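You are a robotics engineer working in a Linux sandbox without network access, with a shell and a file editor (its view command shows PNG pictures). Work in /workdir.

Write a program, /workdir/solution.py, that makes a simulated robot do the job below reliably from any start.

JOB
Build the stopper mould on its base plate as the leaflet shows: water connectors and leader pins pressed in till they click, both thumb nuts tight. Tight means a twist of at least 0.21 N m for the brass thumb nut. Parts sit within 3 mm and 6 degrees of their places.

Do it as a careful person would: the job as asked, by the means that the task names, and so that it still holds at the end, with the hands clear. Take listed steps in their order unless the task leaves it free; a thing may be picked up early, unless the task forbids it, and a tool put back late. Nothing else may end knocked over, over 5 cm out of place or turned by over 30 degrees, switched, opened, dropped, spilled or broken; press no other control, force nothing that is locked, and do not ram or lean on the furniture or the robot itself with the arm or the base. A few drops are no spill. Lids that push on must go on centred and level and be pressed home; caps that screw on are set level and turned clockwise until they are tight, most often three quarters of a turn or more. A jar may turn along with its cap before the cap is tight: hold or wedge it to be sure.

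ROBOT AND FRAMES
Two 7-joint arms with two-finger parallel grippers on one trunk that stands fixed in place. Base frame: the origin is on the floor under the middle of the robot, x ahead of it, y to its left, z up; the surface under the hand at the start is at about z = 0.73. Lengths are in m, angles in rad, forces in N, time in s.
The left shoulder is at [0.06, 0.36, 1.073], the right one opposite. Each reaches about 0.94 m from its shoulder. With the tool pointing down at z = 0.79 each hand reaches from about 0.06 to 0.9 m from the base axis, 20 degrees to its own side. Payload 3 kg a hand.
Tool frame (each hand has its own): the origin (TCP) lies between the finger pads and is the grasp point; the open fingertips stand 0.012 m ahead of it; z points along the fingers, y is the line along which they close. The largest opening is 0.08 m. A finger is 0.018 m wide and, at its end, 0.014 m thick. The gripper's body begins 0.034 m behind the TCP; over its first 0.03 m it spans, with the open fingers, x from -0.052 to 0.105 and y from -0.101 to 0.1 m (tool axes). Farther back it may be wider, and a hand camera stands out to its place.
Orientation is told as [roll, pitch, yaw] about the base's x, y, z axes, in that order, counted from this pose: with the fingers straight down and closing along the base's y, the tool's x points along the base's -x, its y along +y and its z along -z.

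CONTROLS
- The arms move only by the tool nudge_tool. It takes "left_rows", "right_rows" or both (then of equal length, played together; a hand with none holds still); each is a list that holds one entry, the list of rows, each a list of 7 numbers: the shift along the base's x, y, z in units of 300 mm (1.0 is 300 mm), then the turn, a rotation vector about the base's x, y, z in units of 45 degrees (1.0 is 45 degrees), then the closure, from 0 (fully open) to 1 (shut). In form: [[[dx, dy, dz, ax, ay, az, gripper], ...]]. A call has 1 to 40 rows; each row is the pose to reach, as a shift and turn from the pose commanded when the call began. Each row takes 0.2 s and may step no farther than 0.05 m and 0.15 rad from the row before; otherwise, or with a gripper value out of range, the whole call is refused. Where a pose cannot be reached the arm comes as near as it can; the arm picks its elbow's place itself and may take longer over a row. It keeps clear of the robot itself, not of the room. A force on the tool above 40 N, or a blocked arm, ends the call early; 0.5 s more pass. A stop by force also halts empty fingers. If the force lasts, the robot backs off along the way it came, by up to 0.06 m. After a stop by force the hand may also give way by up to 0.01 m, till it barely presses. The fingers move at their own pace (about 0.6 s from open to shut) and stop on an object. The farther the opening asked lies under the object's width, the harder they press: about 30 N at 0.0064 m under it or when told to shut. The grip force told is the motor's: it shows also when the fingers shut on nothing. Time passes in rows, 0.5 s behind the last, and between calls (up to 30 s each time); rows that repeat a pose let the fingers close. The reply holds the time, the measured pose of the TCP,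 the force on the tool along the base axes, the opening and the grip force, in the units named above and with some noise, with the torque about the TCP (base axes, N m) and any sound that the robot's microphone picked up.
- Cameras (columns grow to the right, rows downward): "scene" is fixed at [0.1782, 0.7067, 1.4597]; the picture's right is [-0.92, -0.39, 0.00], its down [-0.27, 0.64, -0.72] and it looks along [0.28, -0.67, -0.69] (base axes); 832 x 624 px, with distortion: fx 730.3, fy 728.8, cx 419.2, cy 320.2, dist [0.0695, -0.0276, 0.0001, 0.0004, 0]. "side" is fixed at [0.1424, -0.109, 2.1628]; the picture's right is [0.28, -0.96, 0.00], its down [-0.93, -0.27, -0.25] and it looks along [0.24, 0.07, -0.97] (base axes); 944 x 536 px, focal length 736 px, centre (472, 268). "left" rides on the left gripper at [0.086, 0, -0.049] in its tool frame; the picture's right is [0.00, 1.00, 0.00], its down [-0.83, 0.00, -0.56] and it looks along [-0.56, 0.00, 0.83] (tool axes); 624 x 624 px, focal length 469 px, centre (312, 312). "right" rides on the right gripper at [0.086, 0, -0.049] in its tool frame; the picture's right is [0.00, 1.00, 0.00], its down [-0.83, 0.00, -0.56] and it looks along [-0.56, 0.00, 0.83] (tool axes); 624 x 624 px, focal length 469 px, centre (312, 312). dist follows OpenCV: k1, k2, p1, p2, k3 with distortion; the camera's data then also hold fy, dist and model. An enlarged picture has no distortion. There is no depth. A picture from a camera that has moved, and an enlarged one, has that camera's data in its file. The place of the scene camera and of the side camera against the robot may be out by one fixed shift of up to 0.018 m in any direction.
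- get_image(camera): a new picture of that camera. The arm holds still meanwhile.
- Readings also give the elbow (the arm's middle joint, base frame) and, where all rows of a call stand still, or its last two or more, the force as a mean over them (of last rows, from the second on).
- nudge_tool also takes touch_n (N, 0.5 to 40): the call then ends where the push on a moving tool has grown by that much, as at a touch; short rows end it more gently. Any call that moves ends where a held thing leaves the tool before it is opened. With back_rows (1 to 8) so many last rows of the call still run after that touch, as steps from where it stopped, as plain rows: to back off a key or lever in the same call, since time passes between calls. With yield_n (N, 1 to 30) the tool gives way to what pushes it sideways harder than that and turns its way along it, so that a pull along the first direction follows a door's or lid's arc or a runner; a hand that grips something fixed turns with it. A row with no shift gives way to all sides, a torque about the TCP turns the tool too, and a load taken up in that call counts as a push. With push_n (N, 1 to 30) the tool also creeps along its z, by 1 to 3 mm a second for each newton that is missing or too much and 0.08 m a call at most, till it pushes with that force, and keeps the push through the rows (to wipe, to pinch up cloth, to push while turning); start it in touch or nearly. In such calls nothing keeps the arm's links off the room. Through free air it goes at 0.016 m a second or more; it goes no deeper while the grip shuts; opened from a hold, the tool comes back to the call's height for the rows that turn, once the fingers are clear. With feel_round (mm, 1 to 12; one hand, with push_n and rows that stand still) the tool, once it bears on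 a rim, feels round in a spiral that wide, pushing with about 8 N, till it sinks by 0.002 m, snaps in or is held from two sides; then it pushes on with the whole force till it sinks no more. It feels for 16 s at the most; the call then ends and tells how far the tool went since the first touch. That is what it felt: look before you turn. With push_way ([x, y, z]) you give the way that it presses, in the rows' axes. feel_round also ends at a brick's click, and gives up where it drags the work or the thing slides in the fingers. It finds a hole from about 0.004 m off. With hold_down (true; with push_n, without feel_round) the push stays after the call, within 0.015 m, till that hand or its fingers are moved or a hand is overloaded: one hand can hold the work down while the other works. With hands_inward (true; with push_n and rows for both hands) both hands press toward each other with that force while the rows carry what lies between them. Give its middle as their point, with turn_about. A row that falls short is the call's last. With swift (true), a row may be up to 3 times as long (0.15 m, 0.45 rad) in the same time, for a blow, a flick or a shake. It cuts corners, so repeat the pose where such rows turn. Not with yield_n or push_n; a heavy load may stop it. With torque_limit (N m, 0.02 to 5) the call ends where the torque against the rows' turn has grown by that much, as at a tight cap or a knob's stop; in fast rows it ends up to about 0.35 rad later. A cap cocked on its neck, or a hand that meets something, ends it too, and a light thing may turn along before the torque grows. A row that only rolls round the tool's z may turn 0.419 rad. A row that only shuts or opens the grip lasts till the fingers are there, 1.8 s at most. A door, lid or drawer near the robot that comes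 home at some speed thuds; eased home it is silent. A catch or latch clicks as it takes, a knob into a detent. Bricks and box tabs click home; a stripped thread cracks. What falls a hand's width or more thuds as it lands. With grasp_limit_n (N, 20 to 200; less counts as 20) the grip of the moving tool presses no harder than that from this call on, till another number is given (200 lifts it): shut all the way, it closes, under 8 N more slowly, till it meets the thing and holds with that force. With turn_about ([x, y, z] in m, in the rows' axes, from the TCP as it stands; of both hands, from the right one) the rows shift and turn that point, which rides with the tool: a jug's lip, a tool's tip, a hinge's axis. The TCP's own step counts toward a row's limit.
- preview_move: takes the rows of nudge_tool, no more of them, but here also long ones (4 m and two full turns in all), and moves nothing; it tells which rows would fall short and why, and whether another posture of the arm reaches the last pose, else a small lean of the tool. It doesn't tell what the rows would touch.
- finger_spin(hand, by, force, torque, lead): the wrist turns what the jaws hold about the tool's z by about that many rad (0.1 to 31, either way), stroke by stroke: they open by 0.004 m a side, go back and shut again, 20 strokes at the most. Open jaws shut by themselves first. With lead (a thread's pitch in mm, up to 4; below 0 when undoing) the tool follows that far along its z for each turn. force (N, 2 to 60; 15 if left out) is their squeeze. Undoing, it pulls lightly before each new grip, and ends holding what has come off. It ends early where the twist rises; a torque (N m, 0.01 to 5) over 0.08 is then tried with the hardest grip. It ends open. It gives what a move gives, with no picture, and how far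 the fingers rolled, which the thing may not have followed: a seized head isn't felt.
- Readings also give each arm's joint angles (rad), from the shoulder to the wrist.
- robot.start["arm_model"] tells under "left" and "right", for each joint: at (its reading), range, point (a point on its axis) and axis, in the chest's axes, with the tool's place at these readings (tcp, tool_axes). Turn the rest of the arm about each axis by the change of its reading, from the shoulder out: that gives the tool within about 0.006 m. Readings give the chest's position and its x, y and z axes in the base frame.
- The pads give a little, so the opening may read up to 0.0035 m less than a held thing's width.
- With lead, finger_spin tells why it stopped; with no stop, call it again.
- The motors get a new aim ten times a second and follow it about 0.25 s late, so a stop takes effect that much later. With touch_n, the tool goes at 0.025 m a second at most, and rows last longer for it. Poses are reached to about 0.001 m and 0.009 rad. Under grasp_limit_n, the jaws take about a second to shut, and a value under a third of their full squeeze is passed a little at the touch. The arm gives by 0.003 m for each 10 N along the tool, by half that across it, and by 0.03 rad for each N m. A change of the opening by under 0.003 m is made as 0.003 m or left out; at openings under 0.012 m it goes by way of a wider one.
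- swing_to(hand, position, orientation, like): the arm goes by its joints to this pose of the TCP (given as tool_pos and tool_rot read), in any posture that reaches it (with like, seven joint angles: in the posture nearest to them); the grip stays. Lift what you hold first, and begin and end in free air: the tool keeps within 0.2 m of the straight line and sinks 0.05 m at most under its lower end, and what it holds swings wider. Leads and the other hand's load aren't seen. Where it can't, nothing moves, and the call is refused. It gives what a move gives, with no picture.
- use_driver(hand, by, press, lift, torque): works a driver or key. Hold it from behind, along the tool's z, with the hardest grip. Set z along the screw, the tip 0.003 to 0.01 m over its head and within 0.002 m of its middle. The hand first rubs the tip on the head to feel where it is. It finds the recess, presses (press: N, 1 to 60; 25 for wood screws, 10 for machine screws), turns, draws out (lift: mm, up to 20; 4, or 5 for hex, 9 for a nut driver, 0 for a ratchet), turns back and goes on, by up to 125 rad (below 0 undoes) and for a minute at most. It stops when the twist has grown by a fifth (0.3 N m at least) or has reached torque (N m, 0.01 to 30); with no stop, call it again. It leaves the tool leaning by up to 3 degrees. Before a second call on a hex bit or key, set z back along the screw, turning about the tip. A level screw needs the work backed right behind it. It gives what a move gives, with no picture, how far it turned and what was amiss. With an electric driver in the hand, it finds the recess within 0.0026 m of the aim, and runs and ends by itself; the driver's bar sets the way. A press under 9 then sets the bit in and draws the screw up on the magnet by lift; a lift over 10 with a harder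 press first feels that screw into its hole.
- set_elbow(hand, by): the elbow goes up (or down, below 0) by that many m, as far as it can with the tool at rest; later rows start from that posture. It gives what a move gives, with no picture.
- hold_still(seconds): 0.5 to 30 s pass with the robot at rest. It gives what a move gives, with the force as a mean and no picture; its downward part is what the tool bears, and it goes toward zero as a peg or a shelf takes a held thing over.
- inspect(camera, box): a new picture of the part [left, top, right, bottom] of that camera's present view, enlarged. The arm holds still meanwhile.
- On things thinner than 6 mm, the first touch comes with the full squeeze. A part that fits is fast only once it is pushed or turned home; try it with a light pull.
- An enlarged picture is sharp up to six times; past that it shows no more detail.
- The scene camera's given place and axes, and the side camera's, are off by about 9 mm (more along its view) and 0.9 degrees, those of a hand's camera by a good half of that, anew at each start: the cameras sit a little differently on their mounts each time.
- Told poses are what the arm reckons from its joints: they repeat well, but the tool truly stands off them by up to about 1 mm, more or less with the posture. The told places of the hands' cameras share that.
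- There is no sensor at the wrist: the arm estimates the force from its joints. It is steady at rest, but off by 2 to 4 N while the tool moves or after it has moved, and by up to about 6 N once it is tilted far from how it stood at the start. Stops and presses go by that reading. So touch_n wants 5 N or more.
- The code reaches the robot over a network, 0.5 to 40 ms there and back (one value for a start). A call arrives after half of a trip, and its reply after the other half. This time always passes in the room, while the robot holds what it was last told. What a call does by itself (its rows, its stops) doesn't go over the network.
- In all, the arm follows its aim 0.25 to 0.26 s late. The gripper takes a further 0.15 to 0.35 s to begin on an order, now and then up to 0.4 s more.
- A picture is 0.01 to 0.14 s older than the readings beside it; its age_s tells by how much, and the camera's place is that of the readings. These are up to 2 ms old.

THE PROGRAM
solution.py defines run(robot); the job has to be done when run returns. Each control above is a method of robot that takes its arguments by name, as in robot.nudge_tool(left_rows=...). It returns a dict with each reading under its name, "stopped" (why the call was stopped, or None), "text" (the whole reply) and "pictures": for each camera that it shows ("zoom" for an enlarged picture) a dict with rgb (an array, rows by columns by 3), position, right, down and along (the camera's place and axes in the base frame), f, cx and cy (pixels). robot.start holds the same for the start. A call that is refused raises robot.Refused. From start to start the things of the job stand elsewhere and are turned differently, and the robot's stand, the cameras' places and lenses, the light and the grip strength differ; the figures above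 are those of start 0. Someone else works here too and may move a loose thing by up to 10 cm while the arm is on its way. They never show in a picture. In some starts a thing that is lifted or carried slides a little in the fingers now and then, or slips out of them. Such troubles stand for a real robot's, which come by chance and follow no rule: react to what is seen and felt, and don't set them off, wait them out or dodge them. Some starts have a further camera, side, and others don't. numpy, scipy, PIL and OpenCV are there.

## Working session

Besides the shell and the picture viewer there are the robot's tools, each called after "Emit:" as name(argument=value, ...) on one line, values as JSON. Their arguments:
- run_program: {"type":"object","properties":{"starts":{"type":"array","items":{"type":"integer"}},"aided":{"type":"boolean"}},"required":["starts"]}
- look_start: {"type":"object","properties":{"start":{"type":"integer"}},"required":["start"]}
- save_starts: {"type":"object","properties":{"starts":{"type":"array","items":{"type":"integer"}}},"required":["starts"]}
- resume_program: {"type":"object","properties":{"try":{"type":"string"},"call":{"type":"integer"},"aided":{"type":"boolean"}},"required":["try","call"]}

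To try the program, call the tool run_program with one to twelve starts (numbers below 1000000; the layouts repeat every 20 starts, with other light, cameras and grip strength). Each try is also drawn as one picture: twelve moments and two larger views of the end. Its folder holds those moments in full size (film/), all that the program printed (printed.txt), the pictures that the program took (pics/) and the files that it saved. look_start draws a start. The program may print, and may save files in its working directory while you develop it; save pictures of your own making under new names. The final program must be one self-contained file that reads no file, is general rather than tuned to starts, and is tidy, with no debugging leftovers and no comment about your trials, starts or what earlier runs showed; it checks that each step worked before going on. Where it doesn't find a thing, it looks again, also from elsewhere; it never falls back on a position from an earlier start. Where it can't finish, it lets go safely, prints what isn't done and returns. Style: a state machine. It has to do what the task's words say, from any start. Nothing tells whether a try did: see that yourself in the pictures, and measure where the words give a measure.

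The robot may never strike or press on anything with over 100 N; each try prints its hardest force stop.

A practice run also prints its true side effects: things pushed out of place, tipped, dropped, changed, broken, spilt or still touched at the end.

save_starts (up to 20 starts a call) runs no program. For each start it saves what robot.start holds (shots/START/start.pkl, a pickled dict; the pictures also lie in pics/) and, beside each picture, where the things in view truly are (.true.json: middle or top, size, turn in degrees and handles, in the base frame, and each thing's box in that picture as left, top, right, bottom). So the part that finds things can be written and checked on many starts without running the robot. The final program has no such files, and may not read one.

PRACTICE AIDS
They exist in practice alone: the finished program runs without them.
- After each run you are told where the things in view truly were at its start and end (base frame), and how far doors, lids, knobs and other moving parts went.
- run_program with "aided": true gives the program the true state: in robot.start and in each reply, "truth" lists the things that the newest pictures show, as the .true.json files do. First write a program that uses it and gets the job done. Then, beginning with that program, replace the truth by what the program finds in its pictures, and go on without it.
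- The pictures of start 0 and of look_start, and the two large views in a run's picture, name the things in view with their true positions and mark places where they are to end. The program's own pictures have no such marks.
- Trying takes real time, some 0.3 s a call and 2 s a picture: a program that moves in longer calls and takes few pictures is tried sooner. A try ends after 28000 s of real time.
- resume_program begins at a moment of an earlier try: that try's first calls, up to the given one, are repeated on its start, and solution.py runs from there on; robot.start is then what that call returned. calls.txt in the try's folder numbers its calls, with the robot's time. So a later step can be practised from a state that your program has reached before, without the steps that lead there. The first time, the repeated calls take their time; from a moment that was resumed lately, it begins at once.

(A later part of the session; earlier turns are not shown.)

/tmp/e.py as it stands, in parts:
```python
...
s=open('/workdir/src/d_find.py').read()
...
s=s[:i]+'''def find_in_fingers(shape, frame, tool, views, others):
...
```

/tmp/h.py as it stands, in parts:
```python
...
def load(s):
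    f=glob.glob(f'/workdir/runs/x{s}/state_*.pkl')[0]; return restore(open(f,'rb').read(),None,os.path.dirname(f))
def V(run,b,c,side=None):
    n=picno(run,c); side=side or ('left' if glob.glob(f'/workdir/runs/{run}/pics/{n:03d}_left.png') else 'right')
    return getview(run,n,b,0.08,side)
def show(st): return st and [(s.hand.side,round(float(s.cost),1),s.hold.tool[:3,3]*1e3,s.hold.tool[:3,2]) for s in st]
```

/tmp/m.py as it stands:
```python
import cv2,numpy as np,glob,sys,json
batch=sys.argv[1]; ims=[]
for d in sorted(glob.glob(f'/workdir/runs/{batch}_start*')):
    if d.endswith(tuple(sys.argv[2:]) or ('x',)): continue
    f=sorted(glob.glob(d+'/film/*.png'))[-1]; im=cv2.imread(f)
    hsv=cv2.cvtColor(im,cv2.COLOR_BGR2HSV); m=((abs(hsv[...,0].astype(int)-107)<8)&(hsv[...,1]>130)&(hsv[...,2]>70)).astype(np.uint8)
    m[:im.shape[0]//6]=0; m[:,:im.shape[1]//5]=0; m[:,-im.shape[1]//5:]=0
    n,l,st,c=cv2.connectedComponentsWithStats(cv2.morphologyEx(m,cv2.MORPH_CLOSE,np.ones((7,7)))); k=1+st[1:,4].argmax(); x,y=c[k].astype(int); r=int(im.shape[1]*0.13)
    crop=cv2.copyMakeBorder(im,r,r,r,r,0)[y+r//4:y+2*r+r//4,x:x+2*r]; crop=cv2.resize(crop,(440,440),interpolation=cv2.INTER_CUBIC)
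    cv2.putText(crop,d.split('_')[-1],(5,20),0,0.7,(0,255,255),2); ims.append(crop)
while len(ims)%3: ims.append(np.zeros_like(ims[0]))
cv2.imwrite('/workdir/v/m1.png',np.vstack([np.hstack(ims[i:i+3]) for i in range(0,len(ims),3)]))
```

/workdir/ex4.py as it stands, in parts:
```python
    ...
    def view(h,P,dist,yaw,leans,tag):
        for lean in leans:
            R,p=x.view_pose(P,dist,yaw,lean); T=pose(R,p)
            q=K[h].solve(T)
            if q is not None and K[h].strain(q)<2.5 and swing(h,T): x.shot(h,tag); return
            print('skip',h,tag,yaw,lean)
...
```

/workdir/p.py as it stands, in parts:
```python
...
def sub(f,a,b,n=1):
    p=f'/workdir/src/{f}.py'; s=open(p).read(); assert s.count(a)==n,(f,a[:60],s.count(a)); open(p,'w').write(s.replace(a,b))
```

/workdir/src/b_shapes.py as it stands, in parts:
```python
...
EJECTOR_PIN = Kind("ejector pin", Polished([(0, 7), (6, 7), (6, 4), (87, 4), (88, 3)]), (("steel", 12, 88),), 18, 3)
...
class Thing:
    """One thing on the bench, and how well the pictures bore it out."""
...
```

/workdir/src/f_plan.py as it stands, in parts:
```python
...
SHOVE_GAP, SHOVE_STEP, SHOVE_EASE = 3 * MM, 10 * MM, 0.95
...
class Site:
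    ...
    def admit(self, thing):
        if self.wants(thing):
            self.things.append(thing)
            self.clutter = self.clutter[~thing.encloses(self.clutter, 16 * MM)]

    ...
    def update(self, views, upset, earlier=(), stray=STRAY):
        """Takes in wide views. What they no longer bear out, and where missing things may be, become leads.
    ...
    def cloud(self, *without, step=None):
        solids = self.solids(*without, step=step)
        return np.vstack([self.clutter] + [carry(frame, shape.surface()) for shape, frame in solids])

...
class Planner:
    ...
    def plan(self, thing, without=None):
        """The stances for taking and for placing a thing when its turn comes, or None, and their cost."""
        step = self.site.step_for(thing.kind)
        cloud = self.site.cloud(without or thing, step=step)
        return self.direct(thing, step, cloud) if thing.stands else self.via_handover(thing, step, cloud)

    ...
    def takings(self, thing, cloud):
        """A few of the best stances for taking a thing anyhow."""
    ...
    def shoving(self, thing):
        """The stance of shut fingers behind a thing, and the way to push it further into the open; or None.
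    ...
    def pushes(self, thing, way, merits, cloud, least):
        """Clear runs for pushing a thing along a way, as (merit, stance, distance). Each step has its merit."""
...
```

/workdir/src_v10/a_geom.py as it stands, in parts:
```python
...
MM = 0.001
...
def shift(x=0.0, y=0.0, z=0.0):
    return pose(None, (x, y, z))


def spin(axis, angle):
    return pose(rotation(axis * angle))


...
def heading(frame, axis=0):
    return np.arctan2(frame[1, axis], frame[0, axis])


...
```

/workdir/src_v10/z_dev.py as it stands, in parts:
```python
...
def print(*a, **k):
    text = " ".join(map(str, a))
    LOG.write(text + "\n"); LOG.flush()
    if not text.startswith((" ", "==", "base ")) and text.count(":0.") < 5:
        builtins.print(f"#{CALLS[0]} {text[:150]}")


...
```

```bash
cd /workdir && python3 /tmp/m.py 039 86 90 && grep -n "attitudes\|resting_up" src/*.py && sed -n 150,356p src/d_find.py
```

```text
src/b_shapes.py:100:    def attitudes(self):
src/b_shapes.py:112:    def resting_up(self, up):
src/b_shapes.py:114:        rise = min((1, -1, self.attitudes()["lying"][2, 2]), key=lambda z: abs(np.arcsin(z) - np.arcsin(0.999 * up[2])))
src/b_shapes.py:179:    def attitudes(self):
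src/b_shapes.py:188:    def resting_up(self, up):
src/b_shapes.py:319:        return self.kind.shape.resting_up(self.frame[2, :3])
src/d_find.py:66:        rest = shift(z=floor) @ shape.attitudes()[attitude]
src/d_find.py:109:        ways = itertools.product(kind.shape.attitudes() if upset else [kind.rests], self.floors(known)[:None if upset else 1])
src/d_find.py:235:    """A thing in all the attitudes and headings in which it may rest at its spot."""
src/d_find.py:238:    starts = [Thing(thing.kind, spot @ rest) for rest in shape.attitudes().values()]

def nearest_views(views, point):
    return sorted((view for view in views if view.shows(point[None])[0]),
                  key=lambda view: np.linalg.norm(view.eye - point))[:4]


def graded(kind, frame, views, others=()):
    """A thing, scored by how well its edges and its colours show. Each view may be a little off,
    and a glare may hide the colours in some."""
    shares, counts, paints = [], [], []
    for view in views:
        own = fit(kind.shape, frame, [view], freedoms([(X, 0.5 * MM), (Y, 0.5 * MM)]), 1.5 * MM, others)
        share, count = likeness(kind.shape, own, view, others)
        shares, counts = shares + [share], counts + [count]
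        paints.append(paint_match(kind, own, view, others) if count else 0)
    if not any(counts):
        return Thing(kind, frame)
    paint = (np.average(paints, weights=counts) + max(paints)) / 2
    return Thing(kind, frame, np.average(shares, weights=counts) * np.clip(0.2 + 2 * paint, 0, 1))


def by_score(thing):
    return thing.score


def settle(thing, views, reach=5 * MM, others=()):
    """Shifts and turns a resting thing to suit the views, and scores it. One that lies is tried both ways round."""
    shape, views = thing.kind.shape, nearest_views(views, thing.middle)
    ways = freedoms([(X, reach), (Y, reach)], [(Z, 0.15 if thing.has_heading else 0)])
    starts = [thing] + [thing.turned(rotation(Z * np.pi))] * int(thing.lies and not shape.reversible and not thing.on_edge)
    return max((graded(thing.kind, fit(shape, start.frame, views, ways, reach, others, thing.middle), views, others)
                for start in starts), key=by_score)


def settle_around(thing, views, others):
    """The same for a thing that may have moved or rolled a little."""
    found = max((settle(thing, views, reach * MM, others) for reach in (4, 1.5)[:1 + thing.lies]), key=by_score)
    for angle in np.arange(6) * np.pi / 3:
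        if found.score < CLEAR:
            start = Thing(thing.kind, shift(6 * MM * np.cos(angle), 6 * MM * np.sin(angle)) @ thing.frame)
            found = max(found, settle(start, views, 4 * MM, others), key=lambda option: option.score + 0.03 * (option is found))
    return max(found, settle(found, views, 2 * MM, others), key=by_score) if found.lies else found


def shows_bore(frame, view):
    """Whether the upper end of a standing connector is the one with the bore."""
    frames = np.array([shift(x, y) @ frame for x, y in itertools.product(np.linspace(-4, 4, 21) * MM, repeat=2)])
    return any(support(CONNECTOR_BORE, frames[i], [view], 0.4 * MM)[0] > CLEAR
               for i in np.argsort(-promise(CONNECTOR_BORE, frames, [view], 0.2 * MM))[:8])


def faced(thing, views, others):
    """A part whose faces differ mainly by their holes, turned over if the face that shows is the other one."""
    def evidence(frame):
        share, count = support(shape, frame, views, 0.6 * MM, others)
        return (share - 0.3) * count

    shape, wrong = thing.kind.shape, False
    over = thing.frame @ shift(z=shape.height) @ spin(X, np.pi)
    if isinstance(shape, Block) and not shape.reversible:
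        wrong = evidence(over) > evidence(thing.frame) + 5
    elif shape is CONNECTOR and not thing.lies and views:
        wrong = thing.stands != any(shows_bore(thing.frame if thing.stands else over, view) for view in views)
    return Thing(thing.kind, over, thing.score) if wrong else thing


def leaning_poses(thing, views, others, level):
    """Poses at which a thing may lean on something, from ever finer samples round the most promising ones."""
    shape = thing.kind.shape
    tilt = min(15 * MM / shape.half.max(), 0.3)
    spread = np.array([9 * MM] * 3 + [tilt, tilt, tilt * isinstance(shape, Block)])
    samples = np.random.default_rng(0).normal(size=(4000, 6))
    samples[:20] = 0
    frames, corners = thing.frame[None], shape.corners(0)
    for fineness in (1, 0.4, 0.16, 0.07):
        twists, motions = samples * spread * fineness, np.tile(np.eye(4), (len(samples), 1, 1))
        motions[:, :3, :3] = Rotation.from_rotvec(twists[:, 3:]).as_matrix()
        motions[:, :3, 3] = twists[:, :3] + Z * shape.half - motions[:, :3, :3] @ (Z * shape.half)
        frames = frames[np.arange(len(samples)) % len(frames)] @ motions
        sunk = np.maximum(level - MM - frames[:, 2, 3] - (frames[:, 2, :3] @ corners.T).min(axis=1), 0)
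        frames = frames[np.argsort(sunk / (10 * MM) - promise(shape, frames, views, (0.3 + 1.5 * fineness) * MM, others))[:20]]
    return frames[::4]


def tumbled(thing):
    """A thing in all the attitudes and headings in which it may rest at its spot."""
    shape = thing.kind.shape
    spot = shift(*thing.middle[:2], thing.bottom)
    starts = [Thing(thing.kind, spot @ rest) for rest in shape.attitudes().values()]
    return [start.turned(rotation(Z * yaw)) for start in starts for yaw in np.arange(8 if start.has_heading else 1) * np.pi / 8]


def unburied(thing, others):
    """A tumbled thing, marked down as far as its pose would have it inside plates and racks."""
    points = carry(thing.frame, thing.kind.shape.surface())
    buried = sum(Thing(Kind("solid", shape), frame).encloses(points, -1.5 * MM).mean()
                 for shape, frame in others if isinstance(shape, Block) and thing.has_heading)
    return replace(thing, score=thing.score * max(1 - 2 * buried, 0))


def leaning(leads, views, others, level):
    """The thing that close views show near some leads, in whatever pose; or None."""
    kind, shape = leads[0].kind, leads[0].kind.shape
    ways = freedoms([(axis, 2 * MM) for axis in (X, Y, Z)], [(axis, 3 * MM / shape.half.max()) for axis in (X, Y, Z)])
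    starts = [lead.turned(rotation(Z * half)) for lead in leads for half in (0, np.pi)[:1 + lead.lies]]
    frames = [frame for start in starts for frame in leaning_poses(start, views, others, level)]
    frames += [fit(shape, frame, views, ways, 3 * MM, others, Thing(kind, frame).middle) for frame in frames]
    options = []
    for frame in frames:
        shares, counts = np.transpose([likeness(shape, frame, view, others) for view in views])
        options.append(unburied(Thing(kind, frame, shares @ counts / (counts.sum() + 1)), others))
    best = max((option for option in options if option.bottom > level - 2 * MM), key=by_score, default=None)
    return best and unburied(graded(kind, best.frame, views, others), others)


def locate(leads, views, others, level):
    """The thing that close views show at some leads. It may also lean on something that stands at this level."""
    def best_of(things):
        return max((unburied(thing, others) for thing in things), key=by_score)

    found = best_of(settle_around(lead, views, others) for lead in leads)
    if found.score < BEYOND_DOUBT and found.kind.shape.half.max() < 0.03:
        starts = tumbled(found if found.score > FAINT else leads[0])
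        other = best_of(settle(start, views, 4 * MM, others) for start in starts)
        if other.score > found.score + 0.03:
            found = best_of([settle_around(other, views, others)])
    elusive = found.lies and isinstance(found.kind.shape, Polished)
    if len(views) > 1 and (found.score < CLEAR or elusive) and (free := leaning(leads, views, others, level)):
        if elusive and PLAUSIBLE < free.score < CLEAR:
            free = max(free, leaning([free], views, others, level) or free, key=by_score)
        flat = free.straightened()
        flat = Thing(flat.kind, shift(z=level - flat.bottom) @ flat.frame)
        found = max(found, best_of([settle(flat, views, 1.5 * MM, others)]), key=by_score)
        if free.score > found.score + (0.03 if elusive else 0.1):
            found = free
    return faced(found, views, others)


def find_in_fingers(shape, frame, tool, views, others):
    """The pose of a held part, or None. It may well have slid out along the fingers; other moves need more proof.
    An end that is out of the picture counts as much as a chance match."""
    x, y, z = tool[:3, :3].T
    ways = freedoms([(x, MM), (y, MM), (z, MM)], [(x, 0.01), (y, 0.015), (z, 0.01)])
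    marks = [shape, PIN_TIP] if shape is EJECTOR_PIN.shape else [shape]

    def merit(option, tolerance=0.4 * MM):
        (sideways, _, outward), angle = (inverse(tool) @ option @ inverse(frame) @ tool)[:3, 3], gap(option, frame)[1]
        shares, counts = np.transpose([support(mark, option, views, tolerance, others) for mark in marks])
        return (np.mean(shares + FAINT * np.maximum(1 - counts / 29, 0))
                - 10 * abs(sideways) - max(2 * outward, -10 * outward) - 0.15 * angle - 0.5 * min(angle, 0.15))

    def likeliest(moves, count):
        starts = [tool @ shift(dx, 0, dz) @ spin(Y, swing) @ inverse(tool) @ frame for dx, dz, swing in moves]
        return sorted(starts, key=lambda option: -merit(option, 1.2 * MM))[:count]

    def fitted(start):
        return fit(shape, start, views, ways, 3 * MM, others, tool[:3, 3])

    near = fitted(frame)
    widest = 32 if merit(near) > PLAUSIBLE else 64
    slid = likeliest(itertools.product([0], np.arange(-3, 17) * MM, [0]), 5)
    swung = likeliest(itertools.product(np.arange(-9, 10, 3) * MM, np.arange(-6, 13, 3) * MM,
                                        np.arange(-widest, widest + 1, 4) * DEG), 14)
    far = max([*map(fitted, slid + swung), *slid], key=merit)
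    dev_view("held", views[0], [(shape, near)], f"near {merit(near):.2f} far {merit(far):.2f} {np.array(gap(far, frame)) / (MM, DEG)} shift {(near[:3, 3] - frame[:3, 3]) @ tool[:3, :3] * 1e3} turn {gap(near, frame)[1] / DEG:.1f}", others)  # DEV
    if merit(far) > max(merit(near) + 0.04, 0.75 * PLAUSIBLE):
        return far
    return near if merit(near) > FAINT else None


def relief(view, partner, level, solids):
    """Points on whatever else stands about, from two pictures taken a little apart."""
    def detail(source):
        grey = cv2.pyrDown(source.image.mean(axis=2))
        return grey - cv2.GaussianBlur(grey, (0, 0), 3)

    def lens(source):
        return np.array([[source.focal, 0, source.centre[0]], [0, source.focal, source.centre[1]], [0, 0, 2]]) / 2

    def window(image):
        return cv2.blur(image, (7, 7))

    first, second = detail(view), detail(partner)
    between = inverse(partner.camera) @ view.camera
    step = 2 / (view.focal * np.linalg.norm(between[:3, 3]))
    nearness = np.arange(0.7, 7.5, step)
    energy = window(first * first)
    agreement = np.zeros((len(nearness), *first.shape), np.float32)
    for layer, value in zip(agreement, nearness):
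        warp = lens(partner) @ (between[:3, :3] + value * np.outer(between[:3, 3], Z)) @ np.linalg.inv(lens(view))
        warped = cv2.warpPerspective(second, warp, first.shape[::-1], flags=cv2.WARP_INVERSE_MAP | cv2.INTER_LINEAR)
        layer[:] = 2 * window(first * warped) / (energy + window(warped * warped) + 2)
    best = np.array([row.argmax(axis=0) + 1 for row in agreement[1:-1].swapaxes(0, 1)])
    before, at, after = np.take_along_axis(agreement, best + np.array([-1, 0, 1])[:, None, None], 0)
    np.put_along_axis(agreement, np.clip(best + np.arange(-2, 3)[:, None, None], 0, len(nearness) - 1), -1, 0)
    rival = agreement.max(axis=0)
    fine = np.clip(0.5 * (before - after) / np.minimum(before - 2 * at + after, -1e-6), -0.5, 0.5)
    pixels = 2 * np.dstack(np.meshgrid(*map(np.arange, first.shape[::-1])))
    rays = np.insert((pixels - view.centre) / view.focal, 2, 1, axis=-1)
    points = carry(view.camera, rays / (nearness[best] + fine * step)[..., None])
    smooth = np.abs(best - cv2.medianBlur(best.astype(np.uint8), 9)) <= 1
    sure = ((at > 0.75) & (at > rival + 0.12) & smooth & (points[..., 2] > level + 14 * MM)).astype(np.uint8)
    for known, margin in ((view.screens, MM), (solids, 12 * MM)):
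        for shape, frame in known:
            cv2.fillConvexPoly(sure, np.rint(view.outline(shape, frame, margin) / 2).astype(np.int32), 0)
    _, patches, facts, _ = cv2.connectedComponentsWithStats(cv2.morphologyEx(sure, cv2.MORPH_OPEN, np.ones((3, 3))))
    return points[(patches > 0) & (facts[patches, cv2.CC_STAT_AREA] > 300)]
```

View /workdir/v/m1.png

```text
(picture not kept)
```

```bash
cd /workdir && sed -n 440,598p src/f_plan.py
```

```text
                options.append((giver.arm.strain(postures[0]) + taker.arm.strain(postures[1]), frame))
        if not options:
            raise Trouble("the hands cannot meet")
        return min(options, key=lambda option: option[0])[1]

    def plan(self, thing, without=None):
        """The stances for taking and for placing a thing when its turn comes, or None, and their cost."""
        step = self.site.step_for(thing.kind)
        cloud = self.site.cloud(without or thing, step=step)
        return self.direct(thing, step, cloud) if thing.stands else self.via_handover(thing, step, cloud)

    def resting(self, thing, hold, hand, avoid=None):
        """The stance that sets a held thing down on a free spot where it is easy to take again.
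        A plate that stood on edge is set down aslant, so that it settles right way up."""
        cloud, options, settled, slant = self.site.cloud(thing), [], thing, pose()
        if thing.on_edge:
            settled, upper = Thing(thing.kind, shift(*thing.middle)), thing.up * thing.kind.shape.half
            slant = shift(*-upper) @ spin(X, thing.up[1] * SLANT) @ shift(*upper)
        for frame in self.site.free_spots(settled, avoid):
            stance = self.stances(thing.kind, hold, frame @ slant, cloud, (0.0, 2 * MM), not thing.on_edge).get(hand)
            again, cost = self.plan(Thing(thing.kind, frame), thing) if stance else (None, None)
            options += [(stance.cost + cost, stance)] if again else []
            if len(options) == 4:
                break
        return min(options, key=lambda option: option[0])[1] if options else None

    def off_edge(self, thing, stance):
        """The shift that takes a round part, barely lifted, away from the bench's edge as far as the way is clear."""
        shape, cloud = thing.kind.shape, np.vstack([self.site.cloud(thing), self.body])
        cloud = cloud[np.linalg.norm((cloud - thing.middle)[:, :2], axis=1) < 0.35]
        surface, others = carry(thing.frame, shape.surface()), cKDTree(cloud)
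        ahead = self.site.base[0, 3] - SAFE_FROM_EDGE - thing.middle[0] if isinstance(shape, Turned) else 0

        def is_free(way):
            tool = shift(*way) @ stance.tool
            posture = stance.hand.arm.follow(tool, stance.posture)
            return (others.query(surface + way)[0].min() > 8 * MM and min(room(tool, stance.hold.width, cloud)) > 8 * MM
                    and posture is not None and stance.hand.arm.room(posture, cloud) > 0.015)

        runs = [list(itertools.takewhile(is_free, np.outer(np.arange(0.01, ahead, 0.01), (1, slope, 0)) + Z * BARE_LIFT))
                for slope in (0, 0.5, -0.5, 1, -1)]
        longest = max(runs, key=len)
        return longest[-1] if len(longest) > 1 else np.zeros(3)

    def inward(self, thing, stance, moved):
        """A round part that drops near the bench's edge may roll off it, so it is kept low till it is beside the mould.

        Returns the tool's poses for that, after a first shift; none where the part is safe or the way is not clear."""
        site, hand, shape = self.site, stance.hand, thing.kind.shape
        middle, start = thing.middle + moved * [1, 1, 0], shift(*moved[:2]) @ stance.tool
        ahead, across = site.base[:2, 3] - middle[:2]
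        if isinstance(shape, Block) or ahead < 0.05 or site.on_base(middle):
            return []
        side = hand.sign if abs(across) < 0.1 else -np.sign(across)
        way = np.array([ahead, across + side * max(abs(across), 0.24), 0])
        cloud = np.vstack([site.cloud(thing), self.body])
        cloud = cloud[np.linalg.norm((cloud - middle - way / 2)[:, :2], axis=1) < np.linalg.norm(way) / 2 + 0.15]
        swept = np.vstack([cloud - way * share for share in np.linspace(0, 1, 20)])
        under = swept[np.linalg.norm((swept - middle)[:, :2], axis=1) < shape.half.max() + 0.02, 2]
        for rise in np.arange(under.max(initial=site.level + 0.028) + 0.012 - site.level, 0.12, 0.01):
            tools = [shift(*way * share + Z * rise) @ start for share in (0, 0.5, 1)]
            if min(room(tools[0], stance.hold.width, swept)) > 0.012:
                postures = [hand.arm.follow(tool, stance.posture) for tool in tools]
                return tools[::2] if all(posture is not None and hand.arm.strain(posture) < 3 for posture in postures) else []
        return []

    def takings(self, thing, cloud):
        """A few of the best stances for taking a thing anyhow."""
        found = []
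        for hold in holds(thing):
            if len(found) >= 3 and hold.cost + 1 > found[2].cost + found[2].hold.cost:
                break
            found += self.stances(thing.kind, hold, thing.frame, cloud).values()
            found.sort(key=lambda stance: stance.cost + stance.hold.cost)
        return found[:3]

    def aside(self, thing, avoid=None):
        """The stances for moving a thing to a better spot, or None."""
        for taking in self.takings(thing, self.site.cloud(thing)):
            placing = self.resting(thing, taking.hold, taking.hand, avoid)
            if placing is not None:
                return taking, placing
        return None

    def shoving(self, thing):
        """The stance of shut fingers behind a thing, and the way to push it further into the open; or None.

        Clutter is mapped on the safe side, so next to the thing the fingers may feel their way into some of it."""
        site, best, highest = self.site, None, 0.02
        yaw = heading(thing.frame, 2 if isinstance(thing.kind.shape, Turned) else 0)
        cloud = np.vstack([site.cloud(thing), self.body])
        giving = np.zeros((len(cloud), 1))
        giving[:len(site.clutter), 0] = thing.encloses(site.clutter, 0.06)
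        near = np.linalg.norm((cloud - thing.middle)[:, :2], axis=1) < 0.35
        for give, turn in itertools.product(np.arange(4 if giving.any() else 1) * 6 * MM, range(16)):
            way = spin(Z, yaw + turn * np.pi / 8)[:3, 0]
            merits = site.gains(thing, way) * 0.9 ** ((turn % 4 > 0) + give / (1.5 * MM))
            options = self.pushes(thing, way, merits, (cloud - giving * way * give)[near], highest)
            for merit, stance, distance in itertools.islice(options, 8):
                if merit > highest:
                    best, highest = (stance, way * (distance + SHOVE_GAP)), merit
        return best

    def pushes(self, thing, way, merits, cloud, least):
        """Clear runs for pushing a thing along a way, as (merit, stance, distance). Each step has its merit."""
        for hold in shoves(thing, way) if merits.max() > least else ():
            worths = merits * SHOVE_EASE ** hold.cost
            if worths.max() < least:
                break
            tools = [shift(*way * SHOVE_STEP * i) @ thing.frame @ hold.tool for i in range(worths.argmax() + 1)]
            worths = worths[:len(list(itertools.takewhile(lambda tool: self.is_clear(tool, 0.0, cloud), tools)))]
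            if worths.max(initial=0) > least:
                for stance in self.stances(thing.kind, hold, thing.frame, cloud, alike=False, arm_room=0.0).values():
                    if stance.hand.arm.follow(tools[worths.argmax()], stance.posture) is not None:
                        yield worths.max() * SHOVE_EASE ** stance.cost, stance, worths.argmax() * SHOVE_STEP

    def tapping(self, thing, step):
        """The best stance from which shut fingers press on the high end of a plate cocked on its guides, or None."""
        shape, cloud = thing.kind.shape, self.site.cloud()
        spots = np.array([(x, y, 0) for x in np.linspace(-1, 1, 7) for y in (-1, 0, 1)]) * (shape.half - 9 * MM) + Z * shape.height
        heights = carry(thing.frame, spots)[:, 2]
        found = []
        for spot, height in itertools.compress(zip(spots, heights), heights > heights.mean()):
            for quarter, lean in itertools.product(range(4), LEANS[LEANS >= 0]):
                tool = tool_down(spot + Z * 9 * MM * np.sin(lean), quarter * np.pi / 2, lean) @ shift(z=-FINGERTIP)
                cost = (heights.max() - height) / MM + abs(spot[1]) / (10 * MM) + lean / (12 * DEG)
                found += self.stances(thing.kind, Hold(tool, 0.0, cost, 0.0), self.site.base @ step.place, cloud, alike=False).values()
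        return min(found, key=lambda stance: stance.cost + stance.hold.cost, default=None)

    def foresight(self):
        """A part that the growing mould would shut in, with the stances for moving it away; or None."""
        site = self.site
        parts = [thing for thing in site.things if thing.kind in PARTS]
        for thing in parts:
            step = site.step_for(thing.kind)
            if step is site.undone[0] or thing in self.accessible or not site.slab.encloses(thing.middle, 0.12):
                continue
            if self.takings(thing, site.cloud(*parts, step=step)):
                self.accessible.append(thing)
            elif stances := self.aside(thing):
                return thing, stances
        return None

    def clearing(self, things):
        """What to move first so that one of these things can be put in: itself, or a part in its way.

        Returns that thing and its stances, or None."""
        for thing in things:
            if stances := self.aside(thing):
                return thing, stances
        for thing in things:
            gaps = {other: np.linalg.norm(carry(other.frame, other.kind.shape.surface()) - thing.middle, axis=1).min()
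                    for other in self.site.things if other is not thing and other.kind in PARTS and other.kind is not EJECTOR_PIN}
            near = sorted((other for other in gaps if gaps[other] < 0.12), key=gaps.get)
            if near and (self.takings(thing, self.site.cloud(thing, *near)) or not self.shoving(thing)):
                for other in near:
                    if stances := self.aside(other, thing):
                        return other, stances
        return None
```

```bash
cd /workdir && ls runs/039_start81 | head -20; grep -n "def gains" -A32 src/f_plan.py; grep -n "def shoves" -A25 src/f_plan.py; grep -n "shoving" -B12 -A28 src/g_build.py | sed -n 1,140p; cat /tmp/h.py /tmp/t86.py
```

```text
calls.txt
film
film.png
pics
printed.txt
solution.py
312:    def gains(self, thing, way):
313-        """How much more in the open a thing would be after each step for which it can be pushed along a way."""
314-        surface, cloud = carry(thing.frame, thing.kind.shape.surface()), self.cloud(thing)
315-        cloud = cloud[cloud[:, 2] > surface[:, 2].min() + 3 * MM]
316-        wanted = np.interp(cloud[:, 2] - surface[:, 2].min(), (0.02, 0.05), (0.04, 0.12))
317-        clutter, others = cKDTree(self.clutter), [other for other in self.known if other is not thing]
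318-        found, limits = [], None
319-        for moved in np.arange(17) * SHOVE_STEP:
320-            points, middle = surface + way * moved, thing.middle + way * moved
321-            margins = np.array([clutter.query(points)[0].min() - 4 * MM, middle[0] - self.base[0, 3] + 0.12,
322-                                cv2.pointPolygonTest(self.area, middle[:2], True) + 0.03,
323-                                -sum(other.encloses(points, -1.5 * MM).sum() for other in others)])
324-            limits = np.minimum(margins, 0) - MM if limits is None else limits
325-            if np.any(margins < limits):
326-                break
327-            found.append(np.min(np.linalg.norm((cloud - middle)[:, :2], axis=1) / wanted, initial=1) - moved)
328-        return np.array(found) - found[0]
329-
330-    def free_spots(self, thing, avoid=None):
331-        """Roomy poses among the parts for a thing, the best first, and if asked well away from another."""
332-        shape, straight = thing.kind.shape, thing.straightened().frame
333-        foot = np.r_[thing.middle[:2], carry(straight, shape.corners(0))[:, 2].min()]
334-        spots = np.array(list(itertools.product(*map(np.arange, self.area.min(axis=0), self.area.max(axis=0), (0.015, 0.015)))))
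335-        limits = np.array([cv2.pointPolygonTest(self.area, spot, True) for spot in spots]) - shape.half.max() / 2
336-        if avoid is not None:
337-            limits = np.minimum(limits, np.linalg.norm(spots - avoid.middle[:2], axis=1) - 0.15)
338-        spots, limits = spots[limits > 0], limits[limits > 0]
339-        taken = cKDTree(np.unique(self.cloud(thing)[:, :2].round(2), axis=0))
340-        options = []
341-        for yaw in np.arange(8 if thing.lies else 4 if thing.has_heading else 1) * np.pi / 4:
342-            turned = spin(Z, yaw) @ shift(*-foot) @ straight
343-            covered = np.unique(carry(turned, shape.surface())[:, :2].round(2), axis=0)
344-            space = np.minimum(taken.query(spots[:, None] + covered)[0].min(axis=1, initial=0.05), limits + 0.01)
97:def shoves(thing, way):
98-    """The ways to set shut fingers behind a thing so as to push it along a way, cheapest first."""
99-    surface, across = carry(thing.frame, thing.kind.shape.surface()), np.cross(Z, way)
100-    fingers = hand_boxes(0)[len(BODY_BOXES):]
101-
102-    def touch(tool):
103-        """How far the fingers go till they meet the thing."""
104-        ends = (carry(inverse(tool), surface)[:, None, None] - fingers) / (way @ tool[:3, :3] + 1e-9)
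105-        enter, leave = ends.min(axis=2).max(axis=2), ends.max(axis=2).min(axis=2)
106-        return enter[enter < leave].min(initial=np.inf)
107-
108-    heights = np.arange(surface[:, 2].min() + TIP_ROOM, surface[:, 2].max() - 3 * MM, max(np.ptp(surface[:, 2]) / 6, 3 * MM))
109-    ways = [(abs(side) * 3 + abs(lean) / (25 * DEG) + (turn % 3 > 0) + rank / 2, side, lean, turn, height)
110-            for side in (0, 0.5, -0.5, 1, -1) for lean in LEANS for turn in range(12) for rank, height in enumerate(heights)]
111-    for cost, side, lean, turn, height in sorted(ways):
112-        tool = tool_down(thing.middle + across * side * np.ptp(surface @ across) / 2, np.arctan2(*way[1::-1]) + turn * np.pi / 6, lean)
113-        tool = shift(z=height - lowest_corners(tool, 0)[1]) @ tool
114-        reach, overhangs = touch(tool), tool[:3, 2] @ way < -0.4
115-        if touch(shift(z=3 * MM) @ tool) < reach + 6 * MM:
116-            yield Hold(inverse(thing.frame) @ shift(*way * (reach - SHOVE_GAP * (not overhangs))) @ tool, 0.0, cost, 0.0)
117-
118-
119-def twins(kind, frame):
120-    """The poses in which a resting part would look the same."""
121-    thing = Thing(kind, frame)
122-    if thing.lies:
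246-            move = self.planner.clearing(things)
247-        self.moving_aside = move is not None
248-        self.thing, stances = move or (self.thing, stances)
249-        self.last_seen = self.thing.middle
250-        if stances is None:
251-            return self.shove
252-        self.taking, self.placing = stances
253-        return self.take
254-
255-    def shove(self):
256-        """Pushes a part that the fingers cannot get round along the bench, into the open."""
257-        thing = self.thing
258:        stance, way = self.planner.shoving(thing) or (None, None)
259-        if stance is None:
260-            self.site.doubt(thing)
261-            raise Trouble(f"there is no way to take the {thing.kind.name}")
262-        hand, above = stance.hand, shift(z=LOOK_GAP) @ stance.tool
263-        self.site.setbacks.append((hand, stance.tool))
264-        self.travel(hand, above, stance.posture)
265-        hand.opening = 0.0
266-        self.descend(hand, above)
267-        self.site.doubt(thing)
268-        if not hand.glide(stance.tool, stride=5 * MM, touch_n=8):
269-            hand.ease()
270-        hand.glide(shift(*way) @ hand.aim, stride=5 * MM, touch_n=15)
271-        hand.back_off(LOOK_GAP * Z - SHOVE_GAP * unit(way))
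272-        self.last_seen = thing.middle + way
273-        return self.search
274-
275-    def sight(self, hand):
276-        """Looks at the chosen part from close by, and returns how its pose is to be corrected."""
277-        thing = self.thing
278-        view = hand.look(thing.middle, thing.kind.shape.half.max() + 0.015) if thing.lies else hand.look()
279-        others = solids_near(self.site.solids(thing), thing.middle)
280-        seen = faced(settle_around(thing, [view], others), [view], others)
281-        dev_view("take", view, [(thing.kind.shape, seen.frame)], f"score {seen.score:.2f} edges {support(thing.kind.shape, seen.frame, [view], 0.6 * MM, others, True)[0]:.2f} moved {(seen.middle - thing.middle) * 1e3} turn {gap(seen.frame, thing.frame)[1] / DEG:.1f}")  # DEV
282-        needed = PLAUSIBLE if gap(seen.frame, thing.frame)[0] < 2.5 * MM else SURE
283-        if likeness(thing.kind.shape, seen.frame, view, others)[0] < needed:
284-            self.site.doubt(thing)
285-            raise Trouble(f"the {thing.kind.name} is not where it was")
286-        return seen.frame @ inverse(thing.frame)
import sys,os,types
os.environ['OMP_NUM_THREADS']='1'; os.environ['OPENBLAS_NUM_THREADS']='1'
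exec(open('/workdir/off.py').read())
cv2.setNumThreads(1); dev_view=lambda *a,**k:None
np.set_printoptions(precision=1,suppress=True,linewidth=190)
def load(s):
    f=glob.glob(f'/workdir/runs/x{s}/state_*.pkl')[0]; return restore(open(f,'rb').read(),None,os.path.dirname(f))
def V(run,b,c,side=None):
    n=picno(run,c); side=side or ('left' if glob.glob(f'/workdir/runs/{run}/pics/{n:03d}_left.png') else 'right')
    return getview(run,n,b,0.08,side)
def show(st): return st and [(s.hand.side,round(float(s.cost),1),s.hold.tool[:3,3]*1e3,s.hold.tool[:3,2]) for s in st]
exec(open('/tmp/h.py').read())
b=load(86); site=b.site; run='039_start86'
Vs=[V(run,b,c) for c in (397,399,401)]; E=[min(site.stations,key=lambda s:np.linalg.norm(s.view.eye-v.eye)).view for v in Vs]
site.update(Vs,True,E); site.leads=[l for l in site.leads if l.kind is EJECTOR_PIN]; L=site.next_leads(); O=solids_near(site.solids(),L[0].middle)
th=locate(L,[V(run,b,c,'right').apart_from(O) for c in (403,405,407)],O,site.level); print(ab(th.kind),th.score,th.middle*1e3,th.frame[:3,2]); site.admit(th)
pickle.dump(th.frame,open('/tmp/pin86.pkl','wb'))
t0=time.time(); print('plan',show(b.planner.plan(th)[0]),'takings',show(b.planner.takings(th,site.cloud(th))),round(time.time()-t0,1),flush=True)
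yaw=heading(th.frame,2)
for turn in range(16):
    way=spin(Z,yaw+turn*np.pi/8)[:3,0]; g=site.gains(th,way); print(turn,way,(g*100).round().astype(int))
print(time.time()-t0)
```

```bash
cd /workdir && cp -r src src_v11 && cat > /tmp/e1.py <<'EOF'
from p import sub
sub('f_plan.py','''    def gains(self, thing, way):
        """How much more in the open a thing would be after each step for which it can be pushed along a way."""
''','''    def gains(self, thing, way, start=0.0):
        """How much more in the open a thing would be after each step for which it can be pushed along a way."""
''')
sub('f_plan.py','''            points, middle = surface + way * moved, thing.middle + way * moved
''','''            points, middle = surface + start + way * moved, thing.middle + start + way * moved
''')
sub('f_plan.py','''        return np.array(found) - found[0]

''','''        return np.array(found) - found[0]

    def later_gains(self, thing, way):
        """The same, counting in a second push to either side."""
        gains, across = self.gains(thing, way), np.cross(Z, way)
        for step in range(2, len(gains), 2):
            gains[step] += max(self.gains(thing, side * across, way * step * SHOVE_STEP).max() for side in (1, -1))
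        return gains

''')
sub('f_plan.py','''        for give, turn in itertools.product(np.arange(4 if giving.any() else 1) * 6 * MM, range(16)):
            way = spin(Z, yaw + turn * np.pi / 8)[:3, 0]
            merits = site.gains(thing, way) * 0.9 ** ((turn % 4 > 0) + give / (1.5 * MM))
            options = self.pushes(thing, way, merits, (cloud - giving * way * give)[near], highest)
            for merit, stance, distance in itertools.islice(options, 8):
                if merit > highest:
                    best, highest = (stance, way * (distance + SHOVE_GAP)), merit
        return best
''','''        ways = [spin(Z, yaw + turn * np.pi / 8)[:3, 0] for turn in range(16)]
        for outlook in (site.gains, site.later_gains):
            gains = [outlook(thing, way) * 0.9 ** (turn % 4 > 0) for turn, way in enumerate(ways)]
            for give, (way, gain) in itertools.product(np.arange(4 if giving.any() else 1) * 6 * MM, zip(ways, gains)):
                options = self.pushes(thing, way, gain * 0.9 ** (give / (1.5 * MM)), (cloud - giving * way * give)[near], highest)
                for merit, stance, distance in itertools.islice(options, 8):
                    if merit > highest:
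                        best, highest = (stance, way * (distance + SHOVE_GAP)), merit
            if best:
                break
        return best
''')
EOF
cat p.py; PYTHONPATH=/workdir python3 /tmp/e1.py && head -20 off.py && python3 build.py dev && cat > /tmp/t86b.py <<'EOF'
exec(open('/tmp/h.py').read())
b=load(86); site=b.site; run='039_start86'
Vs=[V(run,b,c) for c in (397,399,401)]; E=[min(site.stations,key=lambda s:np.linalg.norm(s.view.eye-v.eye)).view for v in Vs]
site.update(Vs,True,E); 
th=Thing(EJECTOR_PIN,pickle.load(open('/tmp/pin86.pkl','rb')),1.0); site.admit(th)
t0=time.time(); yaw=heading(th.frame,2)
for turn in range(16):
    way=spin(Z,yaw+turn*np.pi/8)[:3,0]; g=site.later_gains(th,way); print(turn,way,(g*100).round().astype(int))
print(time.time()-t0,flush=True)
r=b.planner.shoving(th); print(r and (show([r[0]]),r[1]*1e3), time.time()-t0,flush=True)
if r:
    site.things.remove(th); th2=Thing(EJECTOR_PIN,shift(*r[1])@th.frame,1.0); site.admit(th2)
    print('plan',show(b.planner.plan(th2)[0]),'takings',show(b.planner.takings(th2,site.cloud(th2))),time.time()-t0,flush=True)
    r=b.planner.shoving(th2); print(r and (show([r[0]]),r[1]*1e3), time.time()-t0,flush=True)
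EOF
timeout 150 python3 /tmp/t86b.py
```

```text
import re
def sub(f,a,b,n=1):
    p=f'/workdir/src/{f}.py'; s=open(p).read(); assert s.count(a)==n,(f,a[:60],s.count(a)); open(p,'w').write(s.replace(a,b))
Traceback (most recent call last):
  File "/tmp/e1.py", line 2, in <module>
    sub('f_plan.py','''    def gains(self, thing, way):
    ~~~^^^^^^^^^^^^^^^^^^^^^^^^^^^^^^^^^^^^^^^^^^^^^^^^
            """How much more in the open a thing would be after each step for which it can be pushed along a way."""
            ^^^^^^^^^^^^^^^^^^^^^^^^^^^^^^^^^^^^^^^^^^^^^^^^^^^^^^^^^^^^^^^^^^^^^^^^^^^^^^^^^^^^^^^^^^^^^^^^^^^^^^^^
    ''','''    def gains(self, thing, way, start=0.0):
    ^^^^^^^^^^^^^^^^^^^^^^^^^^^^^^^^^^^^^^^^^^^^^^^^^^
            """How much more in the open a thing would be after each step for which it can be pushed along a way."""
            ^^^^^^^^^^^^^^^^^^^^^^^^^^^^^^^^^^^^^^^^^^^^^^^^^^^^^^^^^^^^^^^^^^^^^^^^^^^^^^^^^^^^^^^^^^^^^^^^^^^^^^^^
    ''')
    ^^^^
  File "/workdir/p.py", line 3, in sub
    p=f'/workdir/src/{f}.py'; s=open(p).read(); assert s.count(a)==n,(f,a[:60],s.count(a)); open(p,'w').write(s.replace(a,b))
                                ~~~~^^^
FileNotFoundError: [Errno 2] No such file or directory: '/workdir/src/f_plan.py.py'
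python3.13: can't open file '/tmp/t86b.py': [Errno 2] No such file or directory
```

```bash
cd /workdir && sed -i "s/'f_plan.py'/'f_plan'/" /tmp/e1.py && PYTHONPATH=/workdir python3 /tmp/e1.py && head -8 off.py; cat > /tmp/t86b.py <<'EOF'
exec(open('/tmp/h.py').read())
b=load(86); site=b.site; run='039_start86'
Vs=[V(run,b,c) for c in (397,399,401)]; E=[min(site.stations,key=lambda s:np.linalg.norm(s.view.eye-v.eye)).view for v in Vs]
site.update(Vs,True,E); 
th=Thing(EJECTOR_PIN,pickle.load(open('/tmp/pin86.pkl','rb')),1.0); site.admit(th)
t0=time.time(); yaw=heading(th.frame,2)
for turn in range(16):
    way=spin(Z,yaw+turn*np.pi/8)[:3,0]; g=site.later_gains(th,way); print(turn,way,(g*100).round().astype(int))
print(time.time()-t0,flush=True)
r=b.planner.shoving(th); print(r and (show([r[0]]),r[1]*1e3), time.time()-t0,flush=True)
if r:
    site.things.remove(th); th2=Thing(EJECTOR_PIN,shift(*r[1])@th.frame,1.0); site.admit(th2)
    print('plan',show(b.planner.plan(th2)[0]),'takings',show(b.planner.takings(th2,site.cloud(th2))),time.time()-t0,flush=True)
    r=b.planner.shoving(th2); print(r and (show([r[0]]),r[1]*1e3), time.time()-t0,flush=True)
EOF
timeout 150 python3 /tmp/t86b.py
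```

```text
import glob,pickle,time,sys,json,os
for f in ('a_geom','kin','b_shapes','c_vision','d_find','e_hand','f_plan','g_build','z_dev'):
    exec(compile(open(f'/workdir/src/{f}.py').read(),f,'exec'))
del print
dev_masks=lambda v:None
def state(run,call=None):
    fs=sorted(glob.glob(f'/workdir/runs/{run}/state_*.pkl'))
    f=fs[-1] if call is None else [f for f in fs if int(os.path.basename(f)[6:10])<=call][-1]
0 [0. 1. 0.] [  0   1  -2  -4  24  -9  21  -9  19 -11]
1 [-0.4  0.9  0. ] [0]
2 [-0.7  0.7  0. ] [0]
3 [-0.9  0.4  0. ] [0]
4 [-1.  0.  0.] [0]
5 [-0.9 -0.4  0. ] [0]
6 [-0.7 -0.7  0. ] [0]
7 [-0.4 -0.9  0. ] [0]
8 [-0. -1.  0.] [  0 -23 -15 -38 -19 -42 -23 -46 -25]
9 [ 0.4 -0.9  0. ] [  0 -15 -17 -18 -23 -26 -26 -41 -28 -47 -28]
10 [ 0.7 -0.7  0. ] [  0  -6 -15 -24 -24 -40]
11 [ 0.9 -0.4  0. ] [  0  -6 -15 -25]
12 [ 1. -0.  0.] [  0  -6  -2 -30]
13 [0.9 0.4 0. ] [  0  -4   0 -25]
14 [0.7 0.7 0. ] [  0  -3  23 -21  15]
15 [0.4 0.9 0. ] [  0  -2  24 -14  21 -26  20 -32  12 -40 -31]
2.227524995803833
([('right', 3.0, array([ -8.6,  -3.5, -21.1]), array([ 1. , -0.3,  0. ]))], array([ 1.4, 43. ,  0. ])) 8.129308700561523
plan None takings [] 13.182257413864136
([('right', 1.7, array([ -9.1, -16. ,  43.7]), array([1., 0., 0.]))], array([-43. ,   1.4,   0. ])) 17.23853611946106
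```

```bash
cd /workdir && for d in runs/039_start*; do echo $d $(stat -c %y $d/solution.py | cut -c12-19) $(ls -l --time-style=+%T $d/pics | awk 'NR==2{print $6}') $(stat -c %y $d/film.png | cut -c12-19) $(wc -l < $d/calls.txt); done; sed -n 176,200p src/b_shapes.py; sed -n 310,357p src/b_shapes.py; python3 build.py final && python3 -m py_compile solution.py && grep -n "DEV\|dev_\|pickle\|open(" solution.py; wc -l solution.py; awk 'length>135' solution.py | wc -l
```

```text
runs/039_start81 21:30:55 00:00:00 00:00:00 639
runs/039_start82 21:30:31 00:00:00 00:00:00 696
runs/039_start83 21:30:39 00:00:00 00:00:00 647
runs/039_start84 21:30:09 00:00:00 00:00:00 659
runs/039_start85 21:30:37 00:00:00 00:00:00 591
runs/039_start86 21:30:07 00:00:00 00:00:00 606
runs/039_start87 21:30:05 00:00:00 00:00:00 626
runs/039_start88 21:30:06 00:00:00 00:00:00 798
runs/039_start89 21:30:27 00:00:00 00:00:00 665
runs/039_start90 21:30:58 00:00:00 00:00:00 1126
                found.append(points)
        return np.vstack([np.zeros((0, 3))] + found)

    def attitudes(self):
        result = {"upright": pose()}
        if not self.reversible:
            result["inverted"] = shift(z=self.height) @ spin(X, np.pi)
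        if not self.flat:
            result["lying"] = shift(z=self.half[0]) @ spin(Y, np.pi / 2) @ shift(z=-self.half[2])
        result["sideways"] = shift(z=self.half[1]) @ spin(X, np.pi / 2) @ shift(z=-self.half[2])
        return result

    def resting_up(self, up):
        return np.sign(up) * (np.abs(up) == np.abs(up).max())


class Assembly:
    """The base plate with its posts, and the parts on it as (shape, pose). The origin is on the plate's
    face, midway between the posts; x runs along them toward the IN port, y toward the ports."""

    PORTS = np.array([[34, 58, 0], [-34, 58, 0]]) * MM
    SLAB = (Block((244, 122, 16)), shift(0, 17 * MM, -16 * MM))
    POSTS = [(shape, shift(x=side * x * MM)) for side in (1, -1) for x, shape in (
        (86, Turned([(0, 5), (101, 5), (102, 4)])), (50, Turned([(0, 6), (48.5, 6), (50, 4.5)])))]

    def top(self):
        return carry(self.frame, self.kind.shape.corners(0))[:, 2].max()

    @property
    def bottom(self):
        return carry(self.frame, self.kind.shape.corners(0))[:, 2].min()

    @property
    def up(self):
        return self.kind.shape.resting_up(self.frame[2, :3])

    @property
    def lies(self):
        return abs(self.up[2]) < 0.9

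    @property
    def stands(self):
        return self.up[2] >= 0.9

    @property
    def on_edge(self):
        return self.lies and isinstance(self.kind.shape, Block) and self.kind.shape.flat

    @property
    def has_heading(self):
        return self.lies or isinstance(self.kind.shape, Block)

    def turned(self, turn):
        """The thing after a rotation about its middle."""
        return Thing(self.kind, pose(turn, self.middle) @ shift(*-self.middle) @ self.frame)

    def straightened(self):
        """The thing as it would rest if nothing tilted it."""
        return self.turned(align(self.frame[:3, :3] @ self.up, Z))

    def footprint(self, margin=0.0):
        """The outline seen from above, as a convex polygon."""
        corners = carry(self.frame, self.kind.shape.corners(margin))
        return cv2.convexHull(corners[:, :2].astype(np.float32))[:, 0]

    def matches(self, other):
        """Whether another is of the same kind, and at about the same spot."""
        return self.kind is other.kind and np.linalg.norm((self.middle - other.middle)[:2]) < 0.02

    def encloses(self, points, margin):
        half = self.kind.shape.half
        return np.all(np.abs(carry(inverse(self.frame), points) - Z * half) < half + margin, axis=-1)

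2572 lines
2572 solution.py
0
```

```bash
cd /workdir && rm -rf src_v11 && cp -r src src_v11 && cp solution.py /tmp/solution_v11.py
```

```text
(no output)
```

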